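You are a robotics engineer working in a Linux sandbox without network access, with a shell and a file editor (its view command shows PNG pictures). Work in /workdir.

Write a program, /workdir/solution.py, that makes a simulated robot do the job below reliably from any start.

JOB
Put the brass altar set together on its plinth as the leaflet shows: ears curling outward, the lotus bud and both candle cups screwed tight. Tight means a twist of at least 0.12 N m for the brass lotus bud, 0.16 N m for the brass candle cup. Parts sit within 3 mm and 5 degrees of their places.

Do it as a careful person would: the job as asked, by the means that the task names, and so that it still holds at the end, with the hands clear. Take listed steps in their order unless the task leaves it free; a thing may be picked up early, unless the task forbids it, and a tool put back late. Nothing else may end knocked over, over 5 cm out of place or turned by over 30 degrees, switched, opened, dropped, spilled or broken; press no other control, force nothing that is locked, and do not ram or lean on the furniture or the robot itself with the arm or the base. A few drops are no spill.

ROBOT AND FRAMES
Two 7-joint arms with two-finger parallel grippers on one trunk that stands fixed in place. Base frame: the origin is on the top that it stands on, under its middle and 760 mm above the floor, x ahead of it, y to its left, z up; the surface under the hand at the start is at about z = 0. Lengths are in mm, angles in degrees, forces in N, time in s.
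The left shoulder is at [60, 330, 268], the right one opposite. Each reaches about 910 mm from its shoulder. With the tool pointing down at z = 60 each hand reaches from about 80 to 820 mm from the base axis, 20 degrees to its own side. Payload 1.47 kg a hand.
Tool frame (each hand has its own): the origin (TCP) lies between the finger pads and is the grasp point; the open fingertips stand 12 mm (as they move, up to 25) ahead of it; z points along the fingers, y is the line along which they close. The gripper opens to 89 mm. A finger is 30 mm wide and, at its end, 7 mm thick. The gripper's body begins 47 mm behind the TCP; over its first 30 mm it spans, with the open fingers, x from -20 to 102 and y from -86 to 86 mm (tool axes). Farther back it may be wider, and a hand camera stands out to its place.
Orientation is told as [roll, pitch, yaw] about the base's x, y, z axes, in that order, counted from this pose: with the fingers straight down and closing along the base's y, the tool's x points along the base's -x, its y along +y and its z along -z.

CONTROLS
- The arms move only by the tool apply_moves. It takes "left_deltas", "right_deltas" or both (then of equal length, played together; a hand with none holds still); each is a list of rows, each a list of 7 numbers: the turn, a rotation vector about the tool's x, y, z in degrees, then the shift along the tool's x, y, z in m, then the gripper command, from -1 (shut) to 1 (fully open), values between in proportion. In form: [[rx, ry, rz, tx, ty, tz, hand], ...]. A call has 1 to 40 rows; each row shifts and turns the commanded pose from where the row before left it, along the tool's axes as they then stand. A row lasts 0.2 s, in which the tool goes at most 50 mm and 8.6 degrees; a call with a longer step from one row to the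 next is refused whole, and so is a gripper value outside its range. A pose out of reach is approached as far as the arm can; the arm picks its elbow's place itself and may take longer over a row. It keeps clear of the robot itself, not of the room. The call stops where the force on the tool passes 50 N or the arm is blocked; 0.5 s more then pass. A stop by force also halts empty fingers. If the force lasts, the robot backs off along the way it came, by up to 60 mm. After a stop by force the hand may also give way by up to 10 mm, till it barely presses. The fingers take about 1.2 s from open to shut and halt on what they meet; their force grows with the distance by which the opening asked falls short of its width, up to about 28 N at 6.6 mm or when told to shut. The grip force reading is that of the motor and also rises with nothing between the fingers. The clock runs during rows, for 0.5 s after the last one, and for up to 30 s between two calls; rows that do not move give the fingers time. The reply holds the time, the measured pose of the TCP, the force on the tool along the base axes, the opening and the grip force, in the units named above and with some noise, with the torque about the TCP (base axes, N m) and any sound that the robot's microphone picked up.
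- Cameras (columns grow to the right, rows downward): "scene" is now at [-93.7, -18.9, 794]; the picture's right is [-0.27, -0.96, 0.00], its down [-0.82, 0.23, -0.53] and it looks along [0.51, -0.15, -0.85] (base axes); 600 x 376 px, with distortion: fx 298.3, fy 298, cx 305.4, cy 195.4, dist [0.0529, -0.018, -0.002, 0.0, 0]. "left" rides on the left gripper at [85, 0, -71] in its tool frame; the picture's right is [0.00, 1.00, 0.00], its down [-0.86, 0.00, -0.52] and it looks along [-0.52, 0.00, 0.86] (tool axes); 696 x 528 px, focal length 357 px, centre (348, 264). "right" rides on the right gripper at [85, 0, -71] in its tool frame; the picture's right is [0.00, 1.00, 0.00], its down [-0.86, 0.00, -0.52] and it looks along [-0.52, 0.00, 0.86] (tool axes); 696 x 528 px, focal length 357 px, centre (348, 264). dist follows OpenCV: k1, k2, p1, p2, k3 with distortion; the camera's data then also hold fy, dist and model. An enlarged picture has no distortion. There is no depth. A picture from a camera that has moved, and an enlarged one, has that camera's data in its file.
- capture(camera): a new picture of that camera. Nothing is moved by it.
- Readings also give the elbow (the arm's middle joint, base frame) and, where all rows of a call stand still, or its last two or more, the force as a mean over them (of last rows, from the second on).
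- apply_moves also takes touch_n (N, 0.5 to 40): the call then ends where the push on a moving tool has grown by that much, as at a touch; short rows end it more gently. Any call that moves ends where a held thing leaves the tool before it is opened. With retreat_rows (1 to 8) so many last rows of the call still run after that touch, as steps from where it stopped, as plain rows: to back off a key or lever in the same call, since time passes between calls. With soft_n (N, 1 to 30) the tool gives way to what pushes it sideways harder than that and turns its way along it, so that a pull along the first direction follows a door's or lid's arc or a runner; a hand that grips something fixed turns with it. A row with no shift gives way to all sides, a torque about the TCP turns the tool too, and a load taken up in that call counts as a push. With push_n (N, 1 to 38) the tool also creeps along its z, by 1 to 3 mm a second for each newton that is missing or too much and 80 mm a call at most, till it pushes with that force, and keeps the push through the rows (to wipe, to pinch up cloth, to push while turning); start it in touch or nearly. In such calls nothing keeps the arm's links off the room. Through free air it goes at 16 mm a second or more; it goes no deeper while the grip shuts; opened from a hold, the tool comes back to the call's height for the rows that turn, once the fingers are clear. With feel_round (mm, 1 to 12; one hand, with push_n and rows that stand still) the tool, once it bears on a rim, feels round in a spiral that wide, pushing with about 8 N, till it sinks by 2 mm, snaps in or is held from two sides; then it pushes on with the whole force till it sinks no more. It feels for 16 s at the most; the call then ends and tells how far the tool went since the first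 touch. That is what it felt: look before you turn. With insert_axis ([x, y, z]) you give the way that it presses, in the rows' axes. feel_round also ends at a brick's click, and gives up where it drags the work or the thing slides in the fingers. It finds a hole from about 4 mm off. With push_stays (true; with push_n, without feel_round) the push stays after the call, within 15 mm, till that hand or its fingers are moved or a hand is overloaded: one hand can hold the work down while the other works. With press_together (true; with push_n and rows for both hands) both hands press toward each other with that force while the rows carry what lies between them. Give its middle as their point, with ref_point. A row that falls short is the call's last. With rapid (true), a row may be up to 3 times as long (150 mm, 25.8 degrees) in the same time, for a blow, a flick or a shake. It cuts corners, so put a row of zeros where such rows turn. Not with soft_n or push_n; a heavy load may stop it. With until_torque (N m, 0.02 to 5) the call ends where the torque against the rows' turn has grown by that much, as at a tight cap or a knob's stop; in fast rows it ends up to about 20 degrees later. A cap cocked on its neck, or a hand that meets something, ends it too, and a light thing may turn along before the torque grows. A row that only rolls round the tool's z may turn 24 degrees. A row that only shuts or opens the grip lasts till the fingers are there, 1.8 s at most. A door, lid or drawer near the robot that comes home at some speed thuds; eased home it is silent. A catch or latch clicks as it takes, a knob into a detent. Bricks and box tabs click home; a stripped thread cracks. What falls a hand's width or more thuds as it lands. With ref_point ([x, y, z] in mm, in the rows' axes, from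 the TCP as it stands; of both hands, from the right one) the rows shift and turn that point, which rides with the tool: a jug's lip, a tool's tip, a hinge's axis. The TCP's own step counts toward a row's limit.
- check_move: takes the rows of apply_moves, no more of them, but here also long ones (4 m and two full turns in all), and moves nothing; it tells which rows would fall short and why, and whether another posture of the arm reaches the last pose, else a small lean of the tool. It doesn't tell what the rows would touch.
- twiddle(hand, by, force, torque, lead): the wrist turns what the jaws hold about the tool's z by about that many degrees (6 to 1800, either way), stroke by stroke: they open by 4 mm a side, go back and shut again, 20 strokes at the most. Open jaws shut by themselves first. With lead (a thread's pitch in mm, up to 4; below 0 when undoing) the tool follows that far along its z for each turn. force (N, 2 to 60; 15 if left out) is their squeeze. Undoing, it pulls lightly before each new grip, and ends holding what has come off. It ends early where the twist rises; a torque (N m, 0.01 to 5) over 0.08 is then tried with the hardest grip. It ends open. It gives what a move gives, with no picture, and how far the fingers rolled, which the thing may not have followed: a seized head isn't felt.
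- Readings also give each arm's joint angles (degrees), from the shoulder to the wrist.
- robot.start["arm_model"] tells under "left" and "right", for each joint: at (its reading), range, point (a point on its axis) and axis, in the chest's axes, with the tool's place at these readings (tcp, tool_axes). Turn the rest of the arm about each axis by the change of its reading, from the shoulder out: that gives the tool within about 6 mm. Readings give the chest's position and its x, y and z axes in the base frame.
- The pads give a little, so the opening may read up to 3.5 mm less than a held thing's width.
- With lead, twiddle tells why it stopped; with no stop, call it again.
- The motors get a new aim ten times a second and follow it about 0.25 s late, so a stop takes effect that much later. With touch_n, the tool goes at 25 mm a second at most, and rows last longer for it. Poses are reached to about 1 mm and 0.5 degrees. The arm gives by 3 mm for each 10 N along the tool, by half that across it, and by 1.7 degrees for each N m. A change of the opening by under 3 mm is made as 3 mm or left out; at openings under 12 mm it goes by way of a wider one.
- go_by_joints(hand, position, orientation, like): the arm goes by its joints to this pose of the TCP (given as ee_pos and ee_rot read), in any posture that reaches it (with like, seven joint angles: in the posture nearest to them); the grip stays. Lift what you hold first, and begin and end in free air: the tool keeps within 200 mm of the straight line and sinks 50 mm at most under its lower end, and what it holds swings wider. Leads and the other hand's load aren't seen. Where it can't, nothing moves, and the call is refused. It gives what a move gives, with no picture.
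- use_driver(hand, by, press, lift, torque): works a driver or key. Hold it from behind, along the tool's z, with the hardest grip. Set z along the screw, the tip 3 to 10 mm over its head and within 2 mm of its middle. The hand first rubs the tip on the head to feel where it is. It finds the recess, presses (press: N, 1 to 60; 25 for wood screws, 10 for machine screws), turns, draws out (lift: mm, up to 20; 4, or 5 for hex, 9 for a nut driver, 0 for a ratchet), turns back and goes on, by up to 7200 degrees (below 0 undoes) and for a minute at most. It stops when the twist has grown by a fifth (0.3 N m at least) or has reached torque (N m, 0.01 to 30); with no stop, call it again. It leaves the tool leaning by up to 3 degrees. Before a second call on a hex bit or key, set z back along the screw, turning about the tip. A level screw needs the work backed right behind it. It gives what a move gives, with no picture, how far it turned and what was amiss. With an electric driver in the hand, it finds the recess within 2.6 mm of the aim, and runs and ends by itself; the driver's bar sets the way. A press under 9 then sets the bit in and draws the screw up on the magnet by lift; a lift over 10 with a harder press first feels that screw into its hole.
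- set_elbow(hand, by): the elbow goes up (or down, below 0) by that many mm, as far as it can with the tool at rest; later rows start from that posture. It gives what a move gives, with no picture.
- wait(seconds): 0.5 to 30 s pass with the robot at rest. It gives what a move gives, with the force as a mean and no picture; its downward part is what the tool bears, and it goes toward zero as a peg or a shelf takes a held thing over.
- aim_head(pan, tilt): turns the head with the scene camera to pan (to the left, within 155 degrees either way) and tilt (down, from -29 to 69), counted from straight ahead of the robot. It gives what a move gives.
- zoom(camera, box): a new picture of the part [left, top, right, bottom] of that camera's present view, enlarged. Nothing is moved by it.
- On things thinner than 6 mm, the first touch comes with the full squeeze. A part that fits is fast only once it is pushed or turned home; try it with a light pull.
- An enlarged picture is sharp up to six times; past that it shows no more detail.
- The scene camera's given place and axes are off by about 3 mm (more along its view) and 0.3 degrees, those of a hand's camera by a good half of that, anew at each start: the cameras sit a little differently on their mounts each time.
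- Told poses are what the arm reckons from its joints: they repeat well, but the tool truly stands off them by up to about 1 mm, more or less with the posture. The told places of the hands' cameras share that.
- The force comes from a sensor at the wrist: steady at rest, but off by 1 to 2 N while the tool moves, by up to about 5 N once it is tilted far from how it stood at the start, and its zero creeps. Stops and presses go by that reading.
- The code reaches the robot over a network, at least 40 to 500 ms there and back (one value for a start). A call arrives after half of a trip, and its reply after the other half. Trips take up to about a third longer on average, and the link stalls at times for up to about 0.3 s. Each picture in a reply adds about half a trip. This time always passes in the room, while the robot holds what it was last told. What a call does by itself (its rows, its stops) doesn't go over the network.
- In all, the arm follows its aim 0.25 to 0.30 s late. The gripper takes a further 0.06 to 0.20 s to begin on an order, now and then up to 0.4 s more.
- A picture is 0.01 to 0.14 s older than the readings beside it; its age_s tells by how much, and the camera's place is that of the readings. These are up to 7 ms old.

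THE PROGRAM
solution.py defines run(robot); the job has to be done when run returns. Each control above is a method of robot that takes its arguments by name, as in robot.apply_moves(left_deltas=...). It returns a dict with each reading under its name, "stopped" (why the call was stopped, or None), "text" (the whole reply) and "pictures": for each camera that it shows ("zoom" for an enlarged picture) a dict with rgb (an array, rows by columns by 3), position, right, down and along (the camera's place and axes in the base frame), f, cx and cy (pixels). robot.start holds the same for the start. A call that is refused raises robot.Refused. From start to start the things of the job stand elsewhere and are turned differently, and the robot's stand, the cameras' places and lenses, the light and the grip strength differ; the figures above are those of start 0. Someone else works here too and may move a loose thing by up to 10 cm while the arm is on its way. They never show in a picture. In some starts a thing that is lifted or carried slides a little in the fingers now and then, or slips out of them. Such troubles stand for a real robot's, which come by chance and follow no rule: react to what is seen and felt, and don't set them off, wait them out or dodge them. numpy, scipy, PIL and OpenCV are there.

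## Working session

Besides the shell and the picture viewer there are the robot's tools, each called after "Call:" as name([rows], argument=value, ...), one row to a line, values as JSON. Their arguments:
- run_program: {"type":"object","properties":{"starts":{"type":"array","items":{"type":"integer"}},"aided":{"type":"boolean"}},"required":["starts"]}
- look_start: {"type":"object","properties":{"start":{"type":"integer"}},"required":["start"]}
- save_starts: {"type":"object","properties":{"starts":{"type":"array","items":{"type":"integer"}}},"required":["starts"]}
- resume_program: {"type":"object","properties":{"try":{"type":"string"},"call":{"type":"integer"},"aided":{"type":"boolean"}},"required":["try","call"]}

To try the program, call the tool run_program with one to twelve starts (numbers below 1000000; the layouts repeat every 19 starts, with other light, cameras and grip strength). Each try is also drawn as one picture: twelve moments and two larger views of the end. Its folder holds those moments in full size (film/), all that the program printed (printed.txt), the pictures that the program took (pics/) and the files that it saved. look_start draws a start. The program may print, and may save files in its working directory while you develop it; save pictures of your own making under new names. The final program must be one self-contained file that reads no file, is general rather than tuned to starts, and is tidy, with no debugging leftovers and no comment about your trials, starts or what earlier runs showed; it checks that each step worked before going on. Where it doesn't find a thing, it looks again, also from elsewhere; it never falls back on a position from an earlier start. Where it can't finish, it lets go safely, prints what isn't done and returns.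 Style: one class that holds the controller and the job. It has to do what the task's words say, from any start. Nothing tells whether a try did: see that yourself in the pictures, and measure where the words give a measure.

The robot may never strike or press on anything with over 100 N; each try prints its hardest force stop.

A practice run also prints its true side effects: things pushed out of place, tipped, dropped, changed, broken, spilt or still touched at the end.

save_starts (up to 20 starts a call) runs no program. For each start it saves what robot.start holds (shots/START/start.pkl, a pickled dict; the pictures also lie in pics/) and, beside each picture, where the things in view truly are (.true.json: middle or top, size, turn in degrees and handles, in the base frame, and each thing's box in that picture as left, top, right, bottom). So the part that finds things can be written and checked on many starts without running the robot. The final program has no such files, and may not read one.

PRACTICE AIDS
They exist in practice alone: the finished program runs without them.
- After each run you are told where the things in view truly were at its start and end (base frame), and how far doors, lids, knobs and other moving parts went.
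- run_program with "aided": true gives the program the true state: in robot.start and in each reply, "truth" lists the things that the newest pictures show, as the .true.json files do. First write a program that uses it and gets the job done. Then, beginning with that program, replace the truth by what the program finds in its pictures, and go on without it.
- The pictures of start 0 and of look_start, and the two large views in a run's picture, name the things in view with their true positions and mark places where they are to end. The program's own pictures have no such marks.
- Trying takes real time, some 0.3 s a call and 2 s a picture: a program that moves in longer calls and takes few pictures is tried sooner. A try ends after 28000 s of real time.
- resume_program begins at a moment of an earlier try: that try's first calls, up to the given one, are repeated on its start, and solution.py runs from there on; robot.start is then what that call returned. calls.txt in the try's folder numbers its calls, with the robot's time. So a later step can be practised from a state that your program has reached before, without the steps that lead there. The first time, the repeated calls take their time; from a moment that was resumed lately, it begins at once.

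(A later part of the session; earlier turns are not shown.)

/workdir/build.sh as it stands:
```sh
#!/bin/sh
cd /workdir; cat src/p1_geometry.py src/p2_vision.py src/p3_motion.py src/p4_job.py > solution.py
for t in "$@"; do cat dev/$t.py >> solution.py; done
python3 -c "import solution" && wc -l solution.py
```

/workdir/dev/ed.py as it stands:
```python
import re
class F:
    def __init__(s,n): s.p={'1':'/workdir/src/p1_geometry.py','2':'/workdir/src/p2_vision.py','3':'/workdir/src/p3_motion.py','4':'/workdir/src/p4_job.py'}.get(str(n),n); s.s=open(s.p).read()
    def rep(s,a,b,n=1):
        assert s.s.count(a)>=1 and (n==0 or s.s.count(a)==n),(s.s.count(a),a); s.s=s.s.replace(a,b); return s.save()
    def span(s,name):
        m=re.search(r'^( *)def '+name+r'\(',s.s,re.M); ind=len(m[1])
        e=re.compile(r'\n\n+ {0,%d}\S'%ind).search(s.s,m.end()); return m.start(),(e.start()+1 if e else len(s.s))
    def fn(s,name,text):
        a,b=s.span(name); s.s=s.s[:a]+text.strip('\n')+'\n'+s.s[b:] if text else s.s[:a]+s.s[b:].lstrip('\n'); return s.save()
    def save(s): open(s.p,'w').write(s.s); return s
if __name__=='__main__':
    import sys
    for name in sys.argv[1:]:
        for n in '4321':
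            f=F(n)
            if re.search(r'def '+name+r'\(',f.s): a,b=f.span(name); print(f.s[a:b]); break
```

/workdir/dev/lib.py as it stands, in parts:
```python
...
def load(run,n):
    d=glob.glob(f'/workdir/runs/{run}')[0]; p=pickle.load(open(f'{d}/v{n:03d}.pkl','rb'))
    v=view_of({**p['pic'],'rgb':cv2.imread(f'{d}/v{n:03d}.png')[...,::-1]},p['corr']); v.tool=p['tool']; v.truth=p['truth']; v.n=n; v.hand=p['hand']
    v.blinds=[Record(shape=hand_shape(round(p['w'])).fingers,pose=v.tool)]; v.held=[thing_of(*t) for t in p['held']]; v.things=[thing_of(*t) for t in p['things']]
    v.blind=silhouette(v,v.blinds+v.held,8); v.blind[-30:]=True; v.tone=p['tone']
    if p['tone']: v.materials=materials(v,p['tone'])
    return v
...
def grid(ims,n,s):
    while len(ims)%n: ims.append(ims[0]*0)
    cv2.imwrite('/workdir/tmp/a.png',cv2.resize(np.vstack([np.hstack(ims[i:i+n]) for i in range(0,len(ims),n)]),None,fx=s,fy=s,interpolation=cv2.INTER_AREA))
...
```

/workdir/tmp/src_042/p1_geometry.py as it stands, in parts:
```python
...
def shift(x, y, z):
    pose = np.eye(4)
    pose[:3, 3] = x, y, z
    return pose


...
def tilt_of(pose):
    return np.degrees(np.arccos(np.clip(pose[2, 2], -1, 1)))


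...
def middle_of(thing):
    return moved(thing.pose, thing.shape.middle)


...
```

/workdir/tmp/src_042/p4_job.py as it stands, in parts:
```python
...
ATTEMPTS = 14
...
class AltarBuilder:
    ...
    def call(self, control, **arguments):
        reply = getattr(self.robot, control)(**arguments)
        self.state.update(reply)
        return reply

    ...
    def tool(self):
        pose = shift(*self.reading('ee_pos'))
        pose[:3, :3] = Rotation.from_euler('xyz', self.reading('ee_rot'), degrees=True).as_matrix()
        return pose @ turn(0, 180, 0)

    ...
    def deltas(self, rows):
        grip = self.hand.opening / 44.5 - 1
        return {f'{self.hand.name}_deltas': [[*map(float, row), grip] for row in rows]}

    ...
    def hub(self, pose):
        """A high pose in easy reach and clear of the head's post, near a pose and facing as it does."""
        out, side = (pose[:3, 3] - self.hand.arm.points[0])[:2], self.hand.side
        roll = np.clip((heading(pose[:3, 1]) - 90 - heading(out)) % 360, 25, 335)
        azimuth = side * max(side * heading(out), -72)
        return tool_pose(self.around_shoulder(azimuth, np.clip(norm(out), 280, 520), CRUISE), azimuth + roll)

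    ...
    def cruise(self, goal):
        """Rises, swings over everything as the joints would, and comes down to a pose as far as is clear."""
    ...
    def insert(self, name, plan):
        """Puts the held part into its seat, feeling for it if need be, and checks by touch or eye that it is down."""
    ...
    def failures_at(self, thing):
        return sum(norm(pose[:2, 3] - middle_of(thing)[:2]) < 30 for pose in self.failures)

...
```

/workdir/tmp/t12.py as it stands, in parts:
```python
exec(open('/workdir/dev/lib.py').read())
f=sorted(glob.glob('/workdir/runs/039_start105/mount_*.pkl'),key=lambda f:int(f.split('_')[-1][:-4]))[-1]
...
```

Call:
resume_program(try="042_start133", call=534, aided=true)

```text
start 133: the program ran to its end; ended at 1036 s after 17 calls; force stops 1, the hardest at 64 N; side effects: al cup1 is still touched; picture: runs/045_start133/film.png
truly, at the start (base frame, mm): rosewood plinth middle [400.0, -109.0, 16.0], turned -43.0 degrees; brass censer middle [223.0, -115.0, 47.0], turned 137.0 degrees; brass ear middle [202.0, 104.0, 44.0], turned -60.0 degrees; brass ear middle [235.0, 48.0, 44.0], turned -60.0 degrees; censer lid middle [511.0, -354.0, 23.0], turned 173.0 degrees; brass candlestick middle [199.0, -425.0, 62.0], turned 145.0 degrees; brass drip pan middle [323.0, -274.0, 8.0], turned 128.0 degrees; brass candlestick middle [395.0, -435.0, 62.0], turned 143.0 degrees; brass drip pan middle [621.0, -409.0, 8.0], turned -21.0 degrees; brass lotus bud middle [411.0, -250.0, 13.0], turned 116.0 degrees; brass candle cup middle [302.0, -445.0, 13.0], turned -12.0 degrees; brass candle cup middle [535.0, -472.0, 13.0], turned 45.0 degrees; altar set leaflet middle [552.0, 87.0, 133.0], turned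 -42.0 degrees; slotted block middle [217.0, 79.0, 11.0], turned -60.0 degrees
truly, at the end (base frame, mm): rosewood plinth middle [400.0, -109.0, 16.0], turned -43.0 degrees; brass censer middle [401.0, -109.0, 72.0], turned 137.0 degrees; brass ear middle [450.0, -155.0, 113.0], turned -43.0 degrees; brass ear middle [352.0, -63.0, 113.0], turned 137.0 degrees; censer lid middle [401.0, -109.0, 134.0], turned 20.0 degrees; brass candlestick middle [488.0, -189.0, 87.0], turned 95.0 degrees; brass drip pan middle [314.0, -27.0, 138.0], turned 10.0 degrees; brass candlestick middle [313.0, -27.0, 87.0], turned 146.0 degrees; brass drip pan middle [490.0, -189.0, 138.0], turned -16.0 degrees; brass lotus bud middle [401.0, -109.0, 165.0], turned -133.0 degrees; brass candle cup middle [299.0, -444.0, 13.0], turned -12.0 degrees; brass candle cup middle [490.0, -188.0, 156.0], turned -124.0 degrees; altar set leaflet middle [552.0, 87.0, 133.0], turned -42.0 degrees; blue plug middle [624.0, -513.0, 7.0], turned -43.0 degrees; slotted block middle [217.0, 79.0, 11.0], turned -60.0 degrees; left party speaker middle [835.0, -411.0, 87.0], turned -43.0 degrees
1009.5 [489.4, -189.5, 181.9] [-0.4, -0.5, -94.1] [-1.2, -1.3, 2.0] [-0.15, -0.01, -0.04] 25.2 stopped in row 6 (right hand): the force on the tool passed its limit 
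    [('candlestick', [489.0, -191.0, 87.0], 162.0, 1), ('pan', [490.0, -190.0, 138.0], 51.0, 1), ('cup', [490.0, -190.0, 155.0], -58.0, 1)]
1014.1 [491.3, -188.7, 182.1] [-0.2, 0.3, 13.5] [-2.9, -2.0, 13.0] [-0.16, 0.08, -0.23] 25.2 None
    [('candlestick', [490.0, -190.0, 87.0], -91.0, 2), ('pan', [491.0, -188.0, 138.0], 158.0, 2), ('cup', [492.0, -189.0, 156.0], 49.0, 2)]
1018.4 [489.1, -188.0, 181.9] [-0.3, -0.9, -123.7] [-3.2, -2.2, 7.9] [-0.19, 0.16, 0.19] 25.2 None
    [('candlestick', [488.0, -189.0, 87.0], 132.0, 1), ('pan', [490.0, -189.0, 138.0], 21.0, 1), ('cup', [489.0, -188.0, 156.0], -88.0, 1)]
1023.2 [490.7, -188.4, 182.1] [-0.6, 0.4, -4.6] [-3.6, -2.6, 13.9] [-0.19, 0.15, -0.2] 25.2 None
    [('candlestick', [490.0, -190.0, 87.0], -110.0, 2), ('pan', [491.0, -188.0, 138.0], 139.0, 2), ('cup', [491.0, -189.0, 156.0], 31.0, 2)]
1027.2 [489.6, -187.9, 181.9] [-0.1, -0.7, -141.7] [-2.2, -1.0, 7.2] [-0.04, 0.08, 0.18] 25.2 None
    [('candlestick', [488.0, -189.0, 87.0], 113.0, 1), ('pan', [490.0, -189.0, 138.0], 2.0, 1), ('cup', [490.0, -188.0, 156.0], -106.0, 1)]
1032.0 [490.4, -188.7, 182.2] [-0.8, 0.2, -22.9] [-4.3, -2.3, 14.2] [-0.21, 0.23, -0.3] 25.2 None
    [('candlestick', [490.0, -190.0, 87.0], -128.0, 2), ('pan', [491.0, -188.0, 138.0], 121.0, 2), ('cup', [491.0, -189.0, 156.0], 12.0, 2)]
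1035.9 [490.0, -188.0, 182.0] [0.3, -0.5, -159.8] [-2.6, -2.0, 8.0] [-0.19, 0.07, 0.16] 25.2 None
    [('candlestick', [488.0, -189.0, 87.0], 95.0, 2), ('pan', [490.0, -189.0, 138.0], -16.0, 2), ('cup', [490.0, -188.0, 156.0], -124.0, 2)]
```

```bash
cd /workdir && cat > solution.py <<'E'
def show(robot, r):
    t = robot.capture(camera='right')['truth']
    print(r['right_ee_pos'][2], r['right_ee_rot'][2], *[r['right_' + k] for k in ('wrist_force', 'wrist_torque', 'opening')], str(r['stopped'])[:70], [(*t['centre'], t['yaw'], t['tilt']) for t in t if abs(t['centre'][0] - 489) < 20])
def run(robot):
    show(robot, robot.apply_moves(right_deltas=[[0] * 6 + [-1]] + [[0, 0, 22, 0, 0, 0, -1]] * 2, push_n=7))
    for i in range(14):
        show(robot, robot.apply_moves(right_deltas=[[0, 0, 1.5, 0, 0, 0, -1]] * 2, push_n=7))
E
```

```text
(no output)
```

Call:
resume_program(try="042_start133", call=534, aided=true)

```text
start 133: the program ran to its end; ended at 1026 s after 30 calls; force stops 0; side effects: al cup1 is still touched; picture: runs/046_start133/film.png
truly, at the start (base frame, mm): rosewood plinth middle [400.0, -109.0, 16.0], turned -43.0 degrees; brass censer middle [223.0, -115.0, 47.0], turned 137.0 degrees; brass ear middle [202.0, 104.0, 44.0], turned -60.0 degrees; brass ear middle [235.0, 48.0, 44.0], turned -60.0 degrees; censer lid middle [511.0, -354.0, 23.0], turned 173.0 degrees; brass candlestick middle [199.0, -425.0, 62.0], turned 145.0 degrees; brass drip pan middle [323.0, -274.0, 8.0], turned 128.0 degrees; brass candlestick middle [395.0, -435.0, 62.0], turned 143.0 degrees; brass drip pan middle [621.0, -409.0, 8.0], turned -21.0 degrees; brass lotus bud middle [411.0, -250.0, 13.0], turned 116.0 degrees; brass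 candle cup middle [302.0, -445.0, 13.0], turned -12.0 degrees; brass candle cup middle [535.0, -472.0, 13.0], turned 45.0 degrees; altar set leaflet middle [552.0, 87.0, 133.0], turned -42.0 degrees; slotted block middle [217.0, 79.0, 11.0], turned -60.0 degrees
truly, at the end (base frame, mm): rosewood plinth middle [401.0, -108.0, 16.0], turned -43.0 degrees; brass censer middle [402.0, -108.0, 72.0], turned 137.0 degrees; brass ear middle [451.0, -154.0, 113.0], turned -43.0 degrees; brass ear middle [352.0, -62.0, 113.0], turned 137.0 degrees; censer lid middle [402.0, -109.0, 134.0], turned 20.0 degrees; brass candlestick middle [490.0, -189.0, 87.0], turned 128.0 degrees; brass drip pan middle [314.0, -27.0, 138.0], turned 11.0 degrees; brass candlestick middle [313.0, -27.0, 87.0], turned 146.0 degrees; brass drip pan middle [490.0, -189.0, 138.0], turned -164.0 degrees; brass lotus bud middle [402.0, -109.0, 165.0], turned -133.0 degrees; brass candle cup middle [299.0, -444.0, 13.0], turned -12.0 degrees; brass candle cup middle [490.0, -189.0, 155.0], turned -88.0 degrees; altar set leaflet middle [552.0, 87.0, 133.0], turned -42.0 degrees; blue plug middle [624.0, -513.0, 7.0], turned -43.0 degrees; slotted block middle [217.0, 79.0, 11.0], turned -60.0 degrees; left party speaker middle [835.0, -411.0, 87.0], turned -43.0 degrees
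181.2 -71.5 [-3.1, 0.8, 6.8] [-0.01, 0.15, 0.03] 26.0 None [(490.0, -189.0, 87.0, 144.0, 0), (491.0, -189.0, 138.0, 37.0, 0), (490.0, -189.0, 155.0, -37.0, 0)]
181.2 -74.5 [-2.9, 0.6, 6.9] [-0.07, 0.08, 0.02] 26.0 None [(490.0, -189.0, 87.0, 144.0, 0), (491.0, -189.0, 138.0, 37.0, 0), (490.0, -189.0, 155.0, -40.0, 0)]
181.2 -77.1 [-2.7, 0.6, 6.9] [-0.05, 0.15, 0.02] 26.0 None [(490.0, -189.0, 87.0, 144.0, 0), (491.0, -189.0, 138.0, 37.0, 0), (490.0, -189.0, 155.0, -43.0, 0)]
181.2 -80.3 [-2.6, 0.8, 6.8] [-0.04, 0.26, 0.0] 26.0 None [(490.0, -189.0, 87.0, 144.0, 0), (491.0, -189.0, 138.0, 37.0, 0), (490.0, -189.0, 155.0, -46.0, 0)]
181.1 -83.5 [-1.2, -0.6, 6.5] [0.04, -0.09, 0.0] 25.5 None [(490.0, -190.0, 87.0, 126.0, 1), (490.0, -190.0, 138.0, -161.0, 1), (491.0, -190.0, 155.0, -46.0, 1)]
181.1 -86.4 [-1.5, -1.2, 6.5] [-0.07, -0.07, 0.0] 25.5 None [(490.0, -190.0, 87.0, 126.0, 1), (490.0, -189.0, 138.0, -162.0, 1), (491.0, -190.0, 155.0, -49.0, 1)]
181.1 -89.3 [-1.7, -1.0, 6.7] [-0.09, -0.12, 0.0] 25.5 None [(490.0, -190.0, 87.0, 125.0, 0), (490.0, -189.0, 138.0, -162.0, 0), (491.0, -189.0, 155.0, -52.0, 0)]
181.2 -92.3 [-1.2, 0.1, 6.0] [-0.05, -0.17, -0.01] 25.5 None [(490.0, -190.0, 87.0, 125.0, 0), (489.0, -189.0, 138.0, -162.0, 0), (490.0, -190.0, 155.0, -55.0, 0)]
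181.2 -95.4 [-1.1, -0.3, 6.2] [-0.05, -0.14, 0.0] 25.5 None [(490.0, -189.0, 87.0, 125.0, 0), (489.0, -189.0, 138.0, -163.0, 0), (490.0, -189.0, 155.0, -58.0, 0)]
181.2 -98.4 [-2.3, -1.3, 8.3] [-0.17, -0.07, 0.02] 25.5 None [(490.0, -189.0, 87.0, 125.0, 0), (490.0, -189.0, 138.0, -163.0, 0), (490.0, -189.0, 155.0, -61.0, 0)]
181.0 -101.2 [-2.3, -0.1, 6.8] [0.01, -0.07, 0.02] 25.5 None [(490.0, -189.0, 87.0, 125.0, 0), (490.0, -189.0, 138.0, -163.0, 0), (491.0, -189.0, 155.0, -64.0, 0)]
180.9 -104.2 [-1.5, -0.9, 6.5] [-0.12, -0.11, -0.01] 25.5 None [(490.0, -189.0, 87.0, 124.0, 0), (489.0, -189.0, 138.0, -163.0, 0), (490.0, -189.0, 155.0, -67.0, 0)]
180.9 -107.2 [-2.3, -0.4, 8.0] [0.02, 0.03, 0.04] 25.5 None [(490.0, -189.0, 87.0, 124.0, 0), (489.0, -189.0, 138.0, -163.0, 0), (490.0, -189.0, 155.0, -70.0, 0)]
180.6 -110.4 [-2.1, -1.0, 7.3] [-0.07, 0.13, 0.0] 26.0 None [(490.0, -189.0, 87.0, 130.0, 0), (490.0, -189.0, 137.0, -162.0, 0), (490.0, -189.0, 155.0, -85.0, 0)]
180.6 -113.0 [-3.1, -0.2, 7.3] [0.04, 0.02, 0.18] 26.0 None [(490.0, -189.0, 87.0, 128.0, 0), (490.0, -189.0, 138.0, -164.0, 0), (490.0, -189.0, 155.0, -87.0, 0)]
```

```bash
cd /workdir && cat > solution.py <<'E'
def show(robot, r):
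    t = robot.capture(camera='right')['truth']
    print(r['right_ee_pos'][2], r['right_ee_rot'][2], *[r['right_' + k] for k in ('wrist_force', 'wrist_torque', 'opening')], str(r['stopped'])[:90], [(*t['centre'], t['yaw'], t['tilt']) for t in t if abs(t['centre'][0] - 489) < 20])
def run(robot):
    show(robot, robot.apply_moves(right_deltas=[[0] * 6 + [-1]] + [[0, 0, 11.5, 0, 0, 0, -1]] * 8, push_n=7))
E
```

```text
(no output)
```

Call:
resume_program(try="042_start133", call=534, aided=true)

```text
start 133: the program ran to its end; ended at 1010 s after 2 calls; force stops 0; side effects: al cup1 is still touched; picture: runs/047_start133/film.png
truly, at the start (base frame, mm): rosewood plinth middle [400.0, -109.0, 16.0], turned -43.0 degrees; brass censer middle [223.0, -115.0, 47.0], turned 137.0 degrees; brass ear middle [202.0, 104.0, 44.0], turned -60.0 degrees; brass ear middle [235.0, 48.0, 44.0], turned -60.0 degrees; censer lid middle [511.0, -354.0, 23.0], turned 173.0 degrees; brass candlestick middle [199.0, -425.0, 62.0], turned 145.0 degrees; brass drip pan middle [323.0, -274.0, 8.0], turned 128.0 degrees; brass candlestick middle [395.0, -435.0, 62.0], turned 143.0 degrees; brass drip pan middle [621.0, -409.0, 8.0], turned -21.0 degrees; brass lotus bud middle [411.0, -250.0, 13.0], turned 116.0 degrees; brass candle cup middle [302.0, -445.0, 13.0], turned -12.0 degrees; brass candle cup middle [535.0, -472.0, 13.0], turned 45.0 degrees; altar set leaflet middle [552.0, 87.0, 133.0], turned -42.0 degrees; slotted block middle [217.0, 79.0, 11.0], turned -60.0 degrees
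truly, at the end (base frame, mm): rosewood plinth middle [401.0, -108.0, 16.0], turned -43.0 degrees; brass censer middle [402.0, -108.0, 72.0], turned 137.0 degrees; brass ear middle [451.0, -155.0, 113.0], turned -43.0 degrees; brass ear middle [352.0, -62.0, 113.0], turned 137.0 degrees; censer lid middle [401.0, -109.0, 134.0], turned 20.0 degrees; brass candlestick middle [490.0, -189.0, 87.0], turned 123.0 degrees; brass drip pan middle [314.0, -27.0, 138.0], turned 11.0 degrees; brass candlestick middle [313.0, -27.0, 87.0], turned 146.0 degrees; brass drip pan middle [490.0, -190.0, 137.0], turned 16.0 degrees; brass lotus bud middle [401.0, -109.0, 165.0], turned -133.0 degrees; brass candle cup middle [299.0, -444.0, 13.0], turned -12.0 degrees; brass candle cup middle [490.0, -189.0, 155.0], turned -85.0 degrees; altar set leaflet middle [552.0, 87.0, 133.0], turned -42.0 degrees; blue plug middle [624.0, -513.0, 7.0], turned -43.0 degrees; slotted block middle [217.0, 79.0, 11.0], turned -60.0 degrees; left party speaker middle [835.0, -411.0, 87.0], turned -43.0 degrees
181.3 -119.3 [-3.0, 0.3, 7.6] [0.01, 0.11, 0.08] 26.0 None [(490.0, -189.0, 87.0, 123.0, 0), (490.0, -190.0, 137.0, 16.0, 0), (490.0, -189.0, 155.0, -85.0, 0)]
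```

```bash
cd /workdir && python3 - <<'E'
import sys; sys.path.insert(0,'dev')
from ed import F
f=F(4)
f.rep("""[[0] * 6] + [[0, 0, 23, 0, 0, 0]] * 12
            self.call('apply_moves', **self.deltas(rows), push_n=push)
""","""[[0] * 6] + [[0, 0, 9.2, 0, 0, 0]] * 30
            stopped = self.call('apply_moves', **self.deltas(rows), push_n=push)['stopped']
""")
f.rep("""            if self.tool()[2, 3] < height - 4:  # the fingers slide down the part
""","""            if stopped or self.tool()[2, 3] < height - 4:  # the fingers may slide down the part
""")
E
./build.sh; ls runs/042_start127/pics | grep png | sed 's/.png//;s/zoom/z/;s/right/r/;s/left/l/' | tr '\n' ' '; echo;  grep capture runs/042_start127/calls.txt | awk '{print $1}' | tr '\n' ' '; cat dev/lib.py | head -40
```

```text
1808 solution.py
000_l 000_r 000_scene 008_l 011_l 016_r 018_r 021_r 023_r 026_r 028_r 031_r 033_r 036_r 040_z 043_z 045_z 048_z 050_z 053_z 058_z 063_z 074_z 090_l 092_l 098_r 1003_z 1007_z 100_r 102_r 104_r 106_r 108_r 111_r 113_r 118_z 123_z 129_z 130_z 135_z 145_z 150_z 159_z 160_z 163_z 176_z 181_z 187_z 195_z 199_z 206_z 207_z 210_z 220_z 224_z 231_z 232_z 235_z 245_z 249_z 256_z 257_z 260_z 274_z 278_z 285_z 292_z 296_z 303_z 304_z 307_z 317_z 321_z 328_z 336_z 340_z 346_z 355_z 359_z 366_z 367_z 370_z 448_z 452_z 459_z 460_z 463_z 471_z 475_z 490_l 492_l 494_l 496_l 498_l 502_r 504_r 506_r 508_r 510_r 513_r 515_r 517_r 519_r 525_z 527_z 531_z 534_r 542_l 544_l 548_r 550_r 552_r 554_r 556_r 558_r 560_r 562_r 564_r 571_z 574_z 578_z 581_r 588_l 590_l 595_r 597_r 599_r 601_r 603_r 605_r 607_r 609_r 615_z 618_z 622_z 625_r 632_l 634_l 636_l 638_l 640_l 644_r 646_r 648_r 650_r 652_r 654_r 656_r 658_r 660_r 667_z 669_z 673_z 676_r 683_l 685_l 689_r 692_r 694_r 696_r 698_r 700_r 702_r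 704_r 706_r 712_z 715_z 719_z 722_r 724_z 743_z 748_z 755_z 763_z 767_z 773_z 774_z 777_z 786_z 791_z 798_z 806_z 810_z 816_z 817_z 820_z 828_z 829_z 832_z 895_z 899_z 905_z 913_z 917_z 924_z 925_z 928_z 
6 8 12 14 16 18 20 22 24 26 28 70 72 76 78 80 82 84 86 88 90 441 443 445 447 449 453 455 457 459 461 463 465 467 469 484 491 493 497 499 501 503 505 507 509 511 513 529 536 538 542 544 546 548 550 552 554 556 571 578 580 582 584 586 590 592 594 596 598 600 602 604 606 621 628 630 634 636 638 640 642 644 646 648 650 666 import sys,glob,pickle,time
exec(''.join(open('/workdir/src/'+f).read() for f in ('p1_geometry.py','p2_vision.py','p3_motion.py','p4_job.py')))
np.set_printoptions(precision=2,suppress=True,linewidth=200)
six=lambda T: np.r_[T[:3,3],turn_of(T)]
def load(run,n):
    d=glob.glob(f'/workdir/runs/{run}')[0]; p=pickle.load(open(f'{d}/v{n:03d}.pkl','rb'))
    v=view_of({**p['pic'],'rgb':cv2.imread(f'{d}/v{n:03d}.png')[...,::-1]},p['corr']); v.tool=p['tool']; v.truth=p['truth']; v.n=n; v.hand=p['hand']
    v.blinds=[Record(shape=hand_shape(round(p['w'])).fingers,pose=v.tool)]; v.held=[thing_of(*t) for t in p['held']]; v.things=[thing_of(*t) for t in p['things']]
    v.blind=silhouette(v,v.blinds+v.held,8); v.blind[-30:]=True; v.tone=p['tone']
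    if p['tone']: v.materials=materials(v,p['tone'])
    return v
def draw(v,things,others=None,reach=1):
    im=np.clip(v.rgb[...,::-1]*1.4,0,255).astype(np.uint8).copy()
    for t in things:
        P,pl,g,f=edges(v,t,[o for o in (v.things+v.held if others is None else others) if o is not t]+v.blinds,reach)
        for q,a,b in zip(project(v,P),g,f): cv2.circle(im,tuple(np.round(q*16).astype(int)),28,(0,0,255) if not b else (0,255,0) if abs(a)<.3 else (255,255,0) if a<0 else (255,0,255),-1,cv2.LINE_AA,4)
    return im
def mats(v,K=()):
    m=v.materials; im=v.rgb[...,::-1].astype(np.uint8)//2; im[m['table']]+=np.uint8([0,60,0]); im[m['brass']]+=np.uint8([0,120,120]); im[m['rosewood']]+=np.uint8([0,0,120]); im[m['wood']]+=np.uint8([120,0,120]); im[v.blind]+=np.uint8([60,0,0])
    sl=silhouette(v,K); im[sl^ndimage.binary_dilation(sl)]=255; return im
def grid(ims,n,s):
    while len(ims)%n: ims.append(ims[0]*0)
    cv2.imwrite('/workdir/tmp/a.png',cv2.resize(np.vstack([np.hstack(ims[i:i+n]) for i in range(0,len(ims),n)]),None,fx=s,fy=s,interpolation=cv2.INTER_AREA))
def world(d):
    n=int(d.split('start')[1])%19
    b=AltarBuilder(Record(start=pickle.load(open(f'/workdir/shots/{n}/start.pkl','rb')))); b.things,b.built,b.heights=pickle.load(open(d+'/world.pkl','rb')); return b
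def state(f):
    b=AltarBuilder.__new__(AltarBuilder); vars(b).update(pickle.load(open(glob.glob('/workdir/runs/'+f)[0],'rb')))
    b.fallen=set()
    for h in b.hands: h.arm.roll_sign=np.sign(h.arm.axes[6]@h.arm.home[:3,2])
    for t in b.things: t.shifted=t.askew=False
    for hand,other in zip(b.hands,b.hands[::-1]): hand.posts=[(other.arm.points[0, :2], 112, 150, 700), (other.arm.points[0, :2], 60, 0, 150),(hand.arm.points[0, :2], 60, 0, 330), ((0, 0), 42, 0, 95), ((0, 0), 16, 0, 900)]
    return b
def upto(b,last):
    for name,seat in SEATS.items():
        t=b.choose(seat.kind)
        if name==last: return t,seat
        t.pose=b.built[seat.host].pose@seat.pose; t.host=b.built[seat.host]; b.built[name]=t
def hmap(b):
    return cv2.applyColorMap(np.clip(relief(b.heights,b.things)[0]*1.2,0,255).astype(np.uint8),cv2.COLORMAP_TURBO)[150:800,150:650].transpose(1,0,2)[::-1,::-1].copy()
```

```bash
cd /workdir && python3 - <<'E'
exec(open('/workdir/dev/lib.py').read())
ims=[]
for n in '471 475 531 534 578 581 622 673 719 722 724 743'.split():
    im=cv2.resize(cv2.imread(glob.glob(f'runs/042_start127/pics/{n}_*.png')[0]),(696,528)); cv2.putText(im,n,(10,40),0,1.4,(0,0,255),3); ims.append(im)
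grid(ims,4,0.5)
E
```

```text
(no output)
```

View /workdir/tmp/a.png

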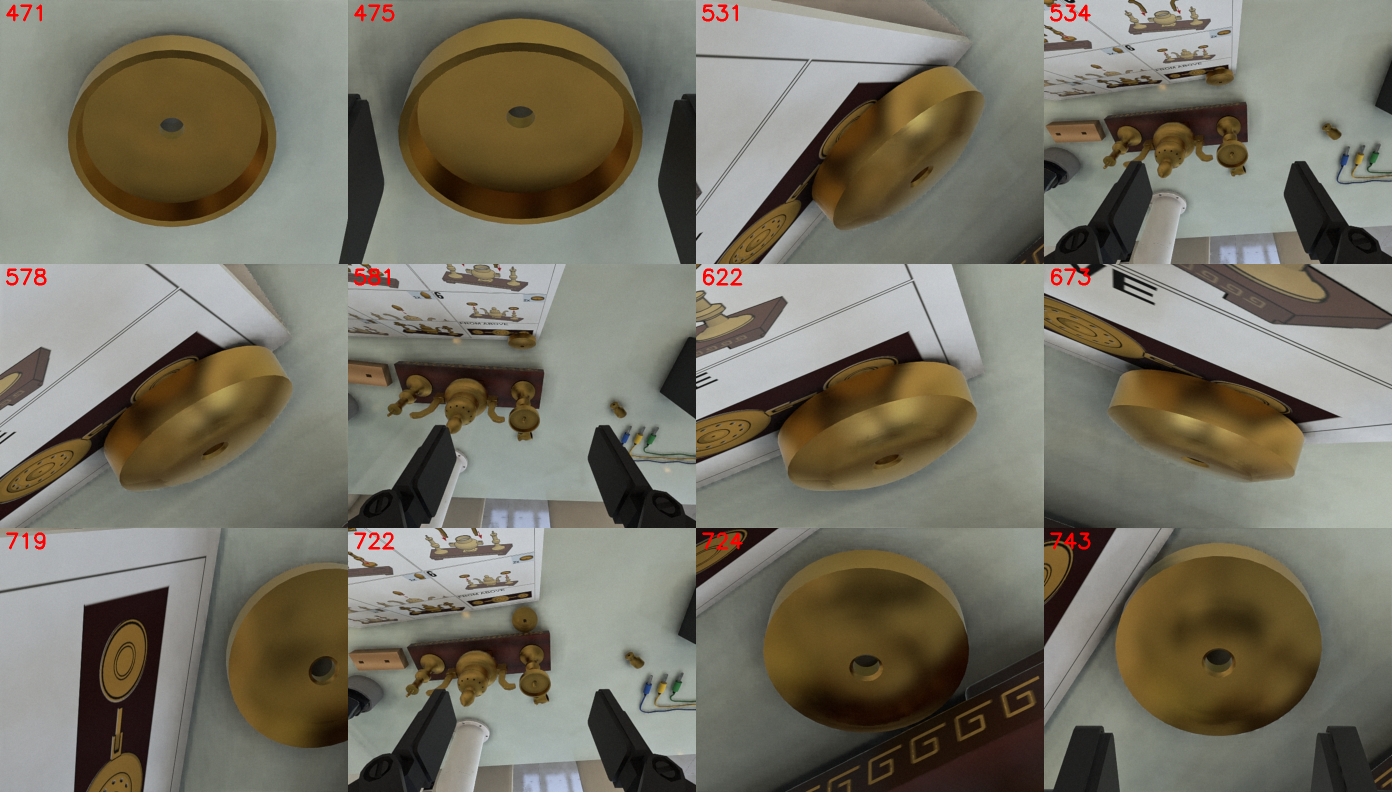

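```bash
cd /workdir && python3 - <<'E'
import sys; sys.path.insert(0,'dev')
from ed import F
f=F(4)
f.rep("""            if thing.askew or thing.kind in self.fallen and tilt_of(thing.pose) > 10 and self.failures_at(thing) > 2:
""","""            stuck = self.failures_at(thing) > 2 and (tilt_of(thing.pose) > 10 or not thing.sure)
            if thing.askew or stuck and seat.kind in self.fallen:
""")
f.rep("""                return view
            self.failures.append(self.trying)
""","""                return view
            self.failures += [self.trying, shift(*middle_of(thing))]
""")
E
cat > dev/borrow.py <<'E'

FALLEN = ['candlestick', 'pan']; ATTEMPTS = 6; STEPS = 1
RESUME = '/workdir/tmp/survey_borrowed.pkl'
_step = Dev.step
def step(self, name):
    _step(self, name); self.done = getattr(self, 'done', 0) + 1
    if self.done >= STEPS: self.cruise(self.hub(self.tool())); raise SystemError
Dev.step = step
E
python3 - <<'E'
import pickle
d=pickle.load(open('/workdir/runs/041_start146/survey_444.pkl','rb'))
for h in d['hands']: h.calibrated=False; h.tone=None; h.mounts=[]
d['failures']=[]
print(list(d['built']))
pickle.dump(d,open('/workdir/tmp/survey_borrowed.pkl','wb'))
E
sed -n 428,442p runs/042_start127/calls.txt | tr '\n' ';'; ./build.sh tail borrow
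```

```text
['plinth', 'first candlestick', 'second candlestick', 'censer', 'first ear', 'second ear', 'lid', 'bud', 'first pan']
428 882.3 s apply_moves;429 884.2 s apply_moves;430 886.3 s apply_moves;431 888.2 s apply_moves;432 893.5 s apply_moves;433 895.5 s apply_moves;434 896.8 s apply_moves;435 898.9 s apply_moves;436 900.0 s apply_moves;437 901.4 s apply_moves;438 904.4 s go_by_joints;439 911.4 s apply_moves;440 915.2 s go_by_joints;441 915.4 s capture;442 917.9 s go_by_joints;1925 solution.py
```

Call:
resume_program(try="042_start127", call=435, aided=true)

```text
start 127: the program ran to its end; ended at 1392 s after 209 calls; force stops 0; side effects: none; picture: runs/048_start127/film.png
truly, at the start (base frame, mm): rosewood plinth middle [333.0, -173.0, 16.0], turned -40.0 degrees; brass censer middle [251.0, -278.0, 47.0], turned -41.0 degrees; brass ear middle [121.0, 27.0, 44.0], turned -44.0 degrees; brass ear middle [168.0, -18.0, 44.0], turned -44.0 degrees; brass candlestick middle [74.0, -119.0, 62.0], turned -56.0 degrees; brass drip pan middle [473.0, -347.0, 8.0], turned -36.0 degrees; brass candlestick middle [332.0, -521.0, 62.0], turned 155.0 degrees; brass drip pan middle [486.0, -473.0, 8.0], turned -114.0 degrees; brass candle cup middle [333.0, -386.0, 13.0], turned 76.0 degrees; brass candle cup middle [588.0, -456.0, 13.0], turned 7.0 degrees; altar set leaflet middle [410.0, 24.0, 133.0], turned -38.0 degrees; blue plug middle [575.0, -567.0, 7.0], turned -40.0 degrees; yellow plug middle [606.0, -593.0, 7.0], turned -40.0 degrees; green plug middle [637.0, -618.0, 7.0], turned -40.0 degrees; slotted block middle [141.0, 7.0, 11.0], turned -44.0 degrees; left party speaker middle [781.0, -455.0, 87.0], turned -40.0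 degrees
truly, at the end (base frame, mm): rosewood plinth middle [333.0, -173.0, 16.0], turned -40.0 degrees; brass censer middle [334.0, -173.0, 72.0], turned -40.0 degrees; brass ear middle [282.0, -130.0, 113.0], turned 140.0 degrees; brass ear middle [385.0, -217.0, 113.0], turned -40.0 degrees; censer lid middle [333.0, -174.0, 134.0], turned 172.0 degrees; brass candlestick middle [425.0, -251.0, 87.0], turned -58.0 degrees; brass drip pan middle [426.0, -251.0, 138.0], turned -20.0 degrees; brass candlestick middle [242.0, -96.0, 87.0], turned 159.0 degrees; brass drip pan middle [242.0, -96.0, 138.0], turned -144.0 degrees; brass lotus bud middle [333.0, -174.0, 165.0], turned -50.0 degrees; brass candle cup middle [333.0, -386.0, 13.0], turned 76.0 degrees; brass candle cup middle [588.0, -456.0, 13.0], turned 7.0 degrees; altar set leaflet middle [424.0, 60.0, 133.0], turned -30.0 degrees; slotted block middle [141.0, 7.0, 11.0], turned -44.0 degrees
Trouble: the lid is not where it was.
real 432 sim 1392.2 looks 136
```

```bash
cd /workdir && grep -n -E "MOVED|leant|^ *>|!!|leaflet" runs/048_start127/log.txt | cut -c1-210 | head -50
```

```text
2:>survey 0 real=0
8:    look 86 #451 [plinth [333.0, -173.0, 16.0] y-40.0 t0] [censer [334.0, -173.0, 72.0] y-40.0 t0] [ear [282.0, -130.0, 113.0] y140.0 t0] [ear [385.0, -217.0, 113.0] y-40.0 t0] [lid [333.0, -174.0, 134.0] y17
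31:>calibrate real=46
48:>look_at_seat second pan real=73
57:>mount second pan real=89
58:>examine lid real=89
64:>search lid real=97
68:   !! search the lid is not where it was
69:   !! examine the lid is not where it was
70:   !! mount the lid is not where it was
71:>let_go real=102
73:>survey 1 real=103
101:>look_at_seat second pan real=146
111:>mount second pan real=167
112:>drag lid real=167
122:>examine lid real=188
125:    look 119 #550 [pan [469.0, -185.0, 8.0] y-115.0 t180] [leaflet [414.0, 32.0, 133.0] y-36.0 t0]
127:>search lid real=192
133:>plan pan real=199
135:>plan pan real=199
137:>make_room pan real=199
138:>drag pan real=199
147:>drag pan real=220
156:>examine pan real=242
159:    look 122 #573 [pan [475.0, -128.0, 8.0] y-117.0 t180] [leaflet [422.0, 52.0, 133.0] y-31.0 t0]
161:>plan pan real=247
163:>plan pan real=247
170:>drag pan real=266
178:    MOVED brass drip pan [476.0, -128.0, 7.0] [448.0, -106.0, 7.0] yaw -117.0 -117.0 tilt 180
179:    MOVED dining chair [721.0, -137.0, -276.0] [406.0, 140.0, -276.0] yaw -39.0 -41.0 tilt 0
180:    MOVED dining chair [406.0, 140.0, -276.0] [721.0, -137.0, -276.0] yaw -41.0 -39.0 tilt 0
183:>examine pan real=290
186:    look 123 #590 [pan [448.0, -106.0, 8.0] y-117.0 t180] [leaflet [424.0, 55.0, 133.0] y-31.0 t0]
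188:>plan pan real=295
193:    look 124 #594 [leaflet [424.0, 57.0, 133.0] y-30.0 t0] [chair [406.0, 140.0, -276.0] y-41.0 t0] [chair [721.0, -137.0, -276.0] y-39.0 t0]
197:>examine pan real=307
200:    look 125 #598 [leaflet [424.0, 59.0, 133.0] y-30.0 t0]
202:>plan pan real=313
211:>examine pan real=325
216:>plan pan real=332
225:>pick pan real=346
228:>set_down real=351
238:    MOVED brass drip pan [530.0, -331.0, 29.0] [539.0, -304.0, 8.0] yaw 140.0 136.0 tilt 0
239:>examine pan real=373
244:>search pan real=377
252:>plan pan real=386
261:>pick pan real=394
264:>insert second pan real=399
265:>hover pan False real=399
266:>examine candlestick real=399
```

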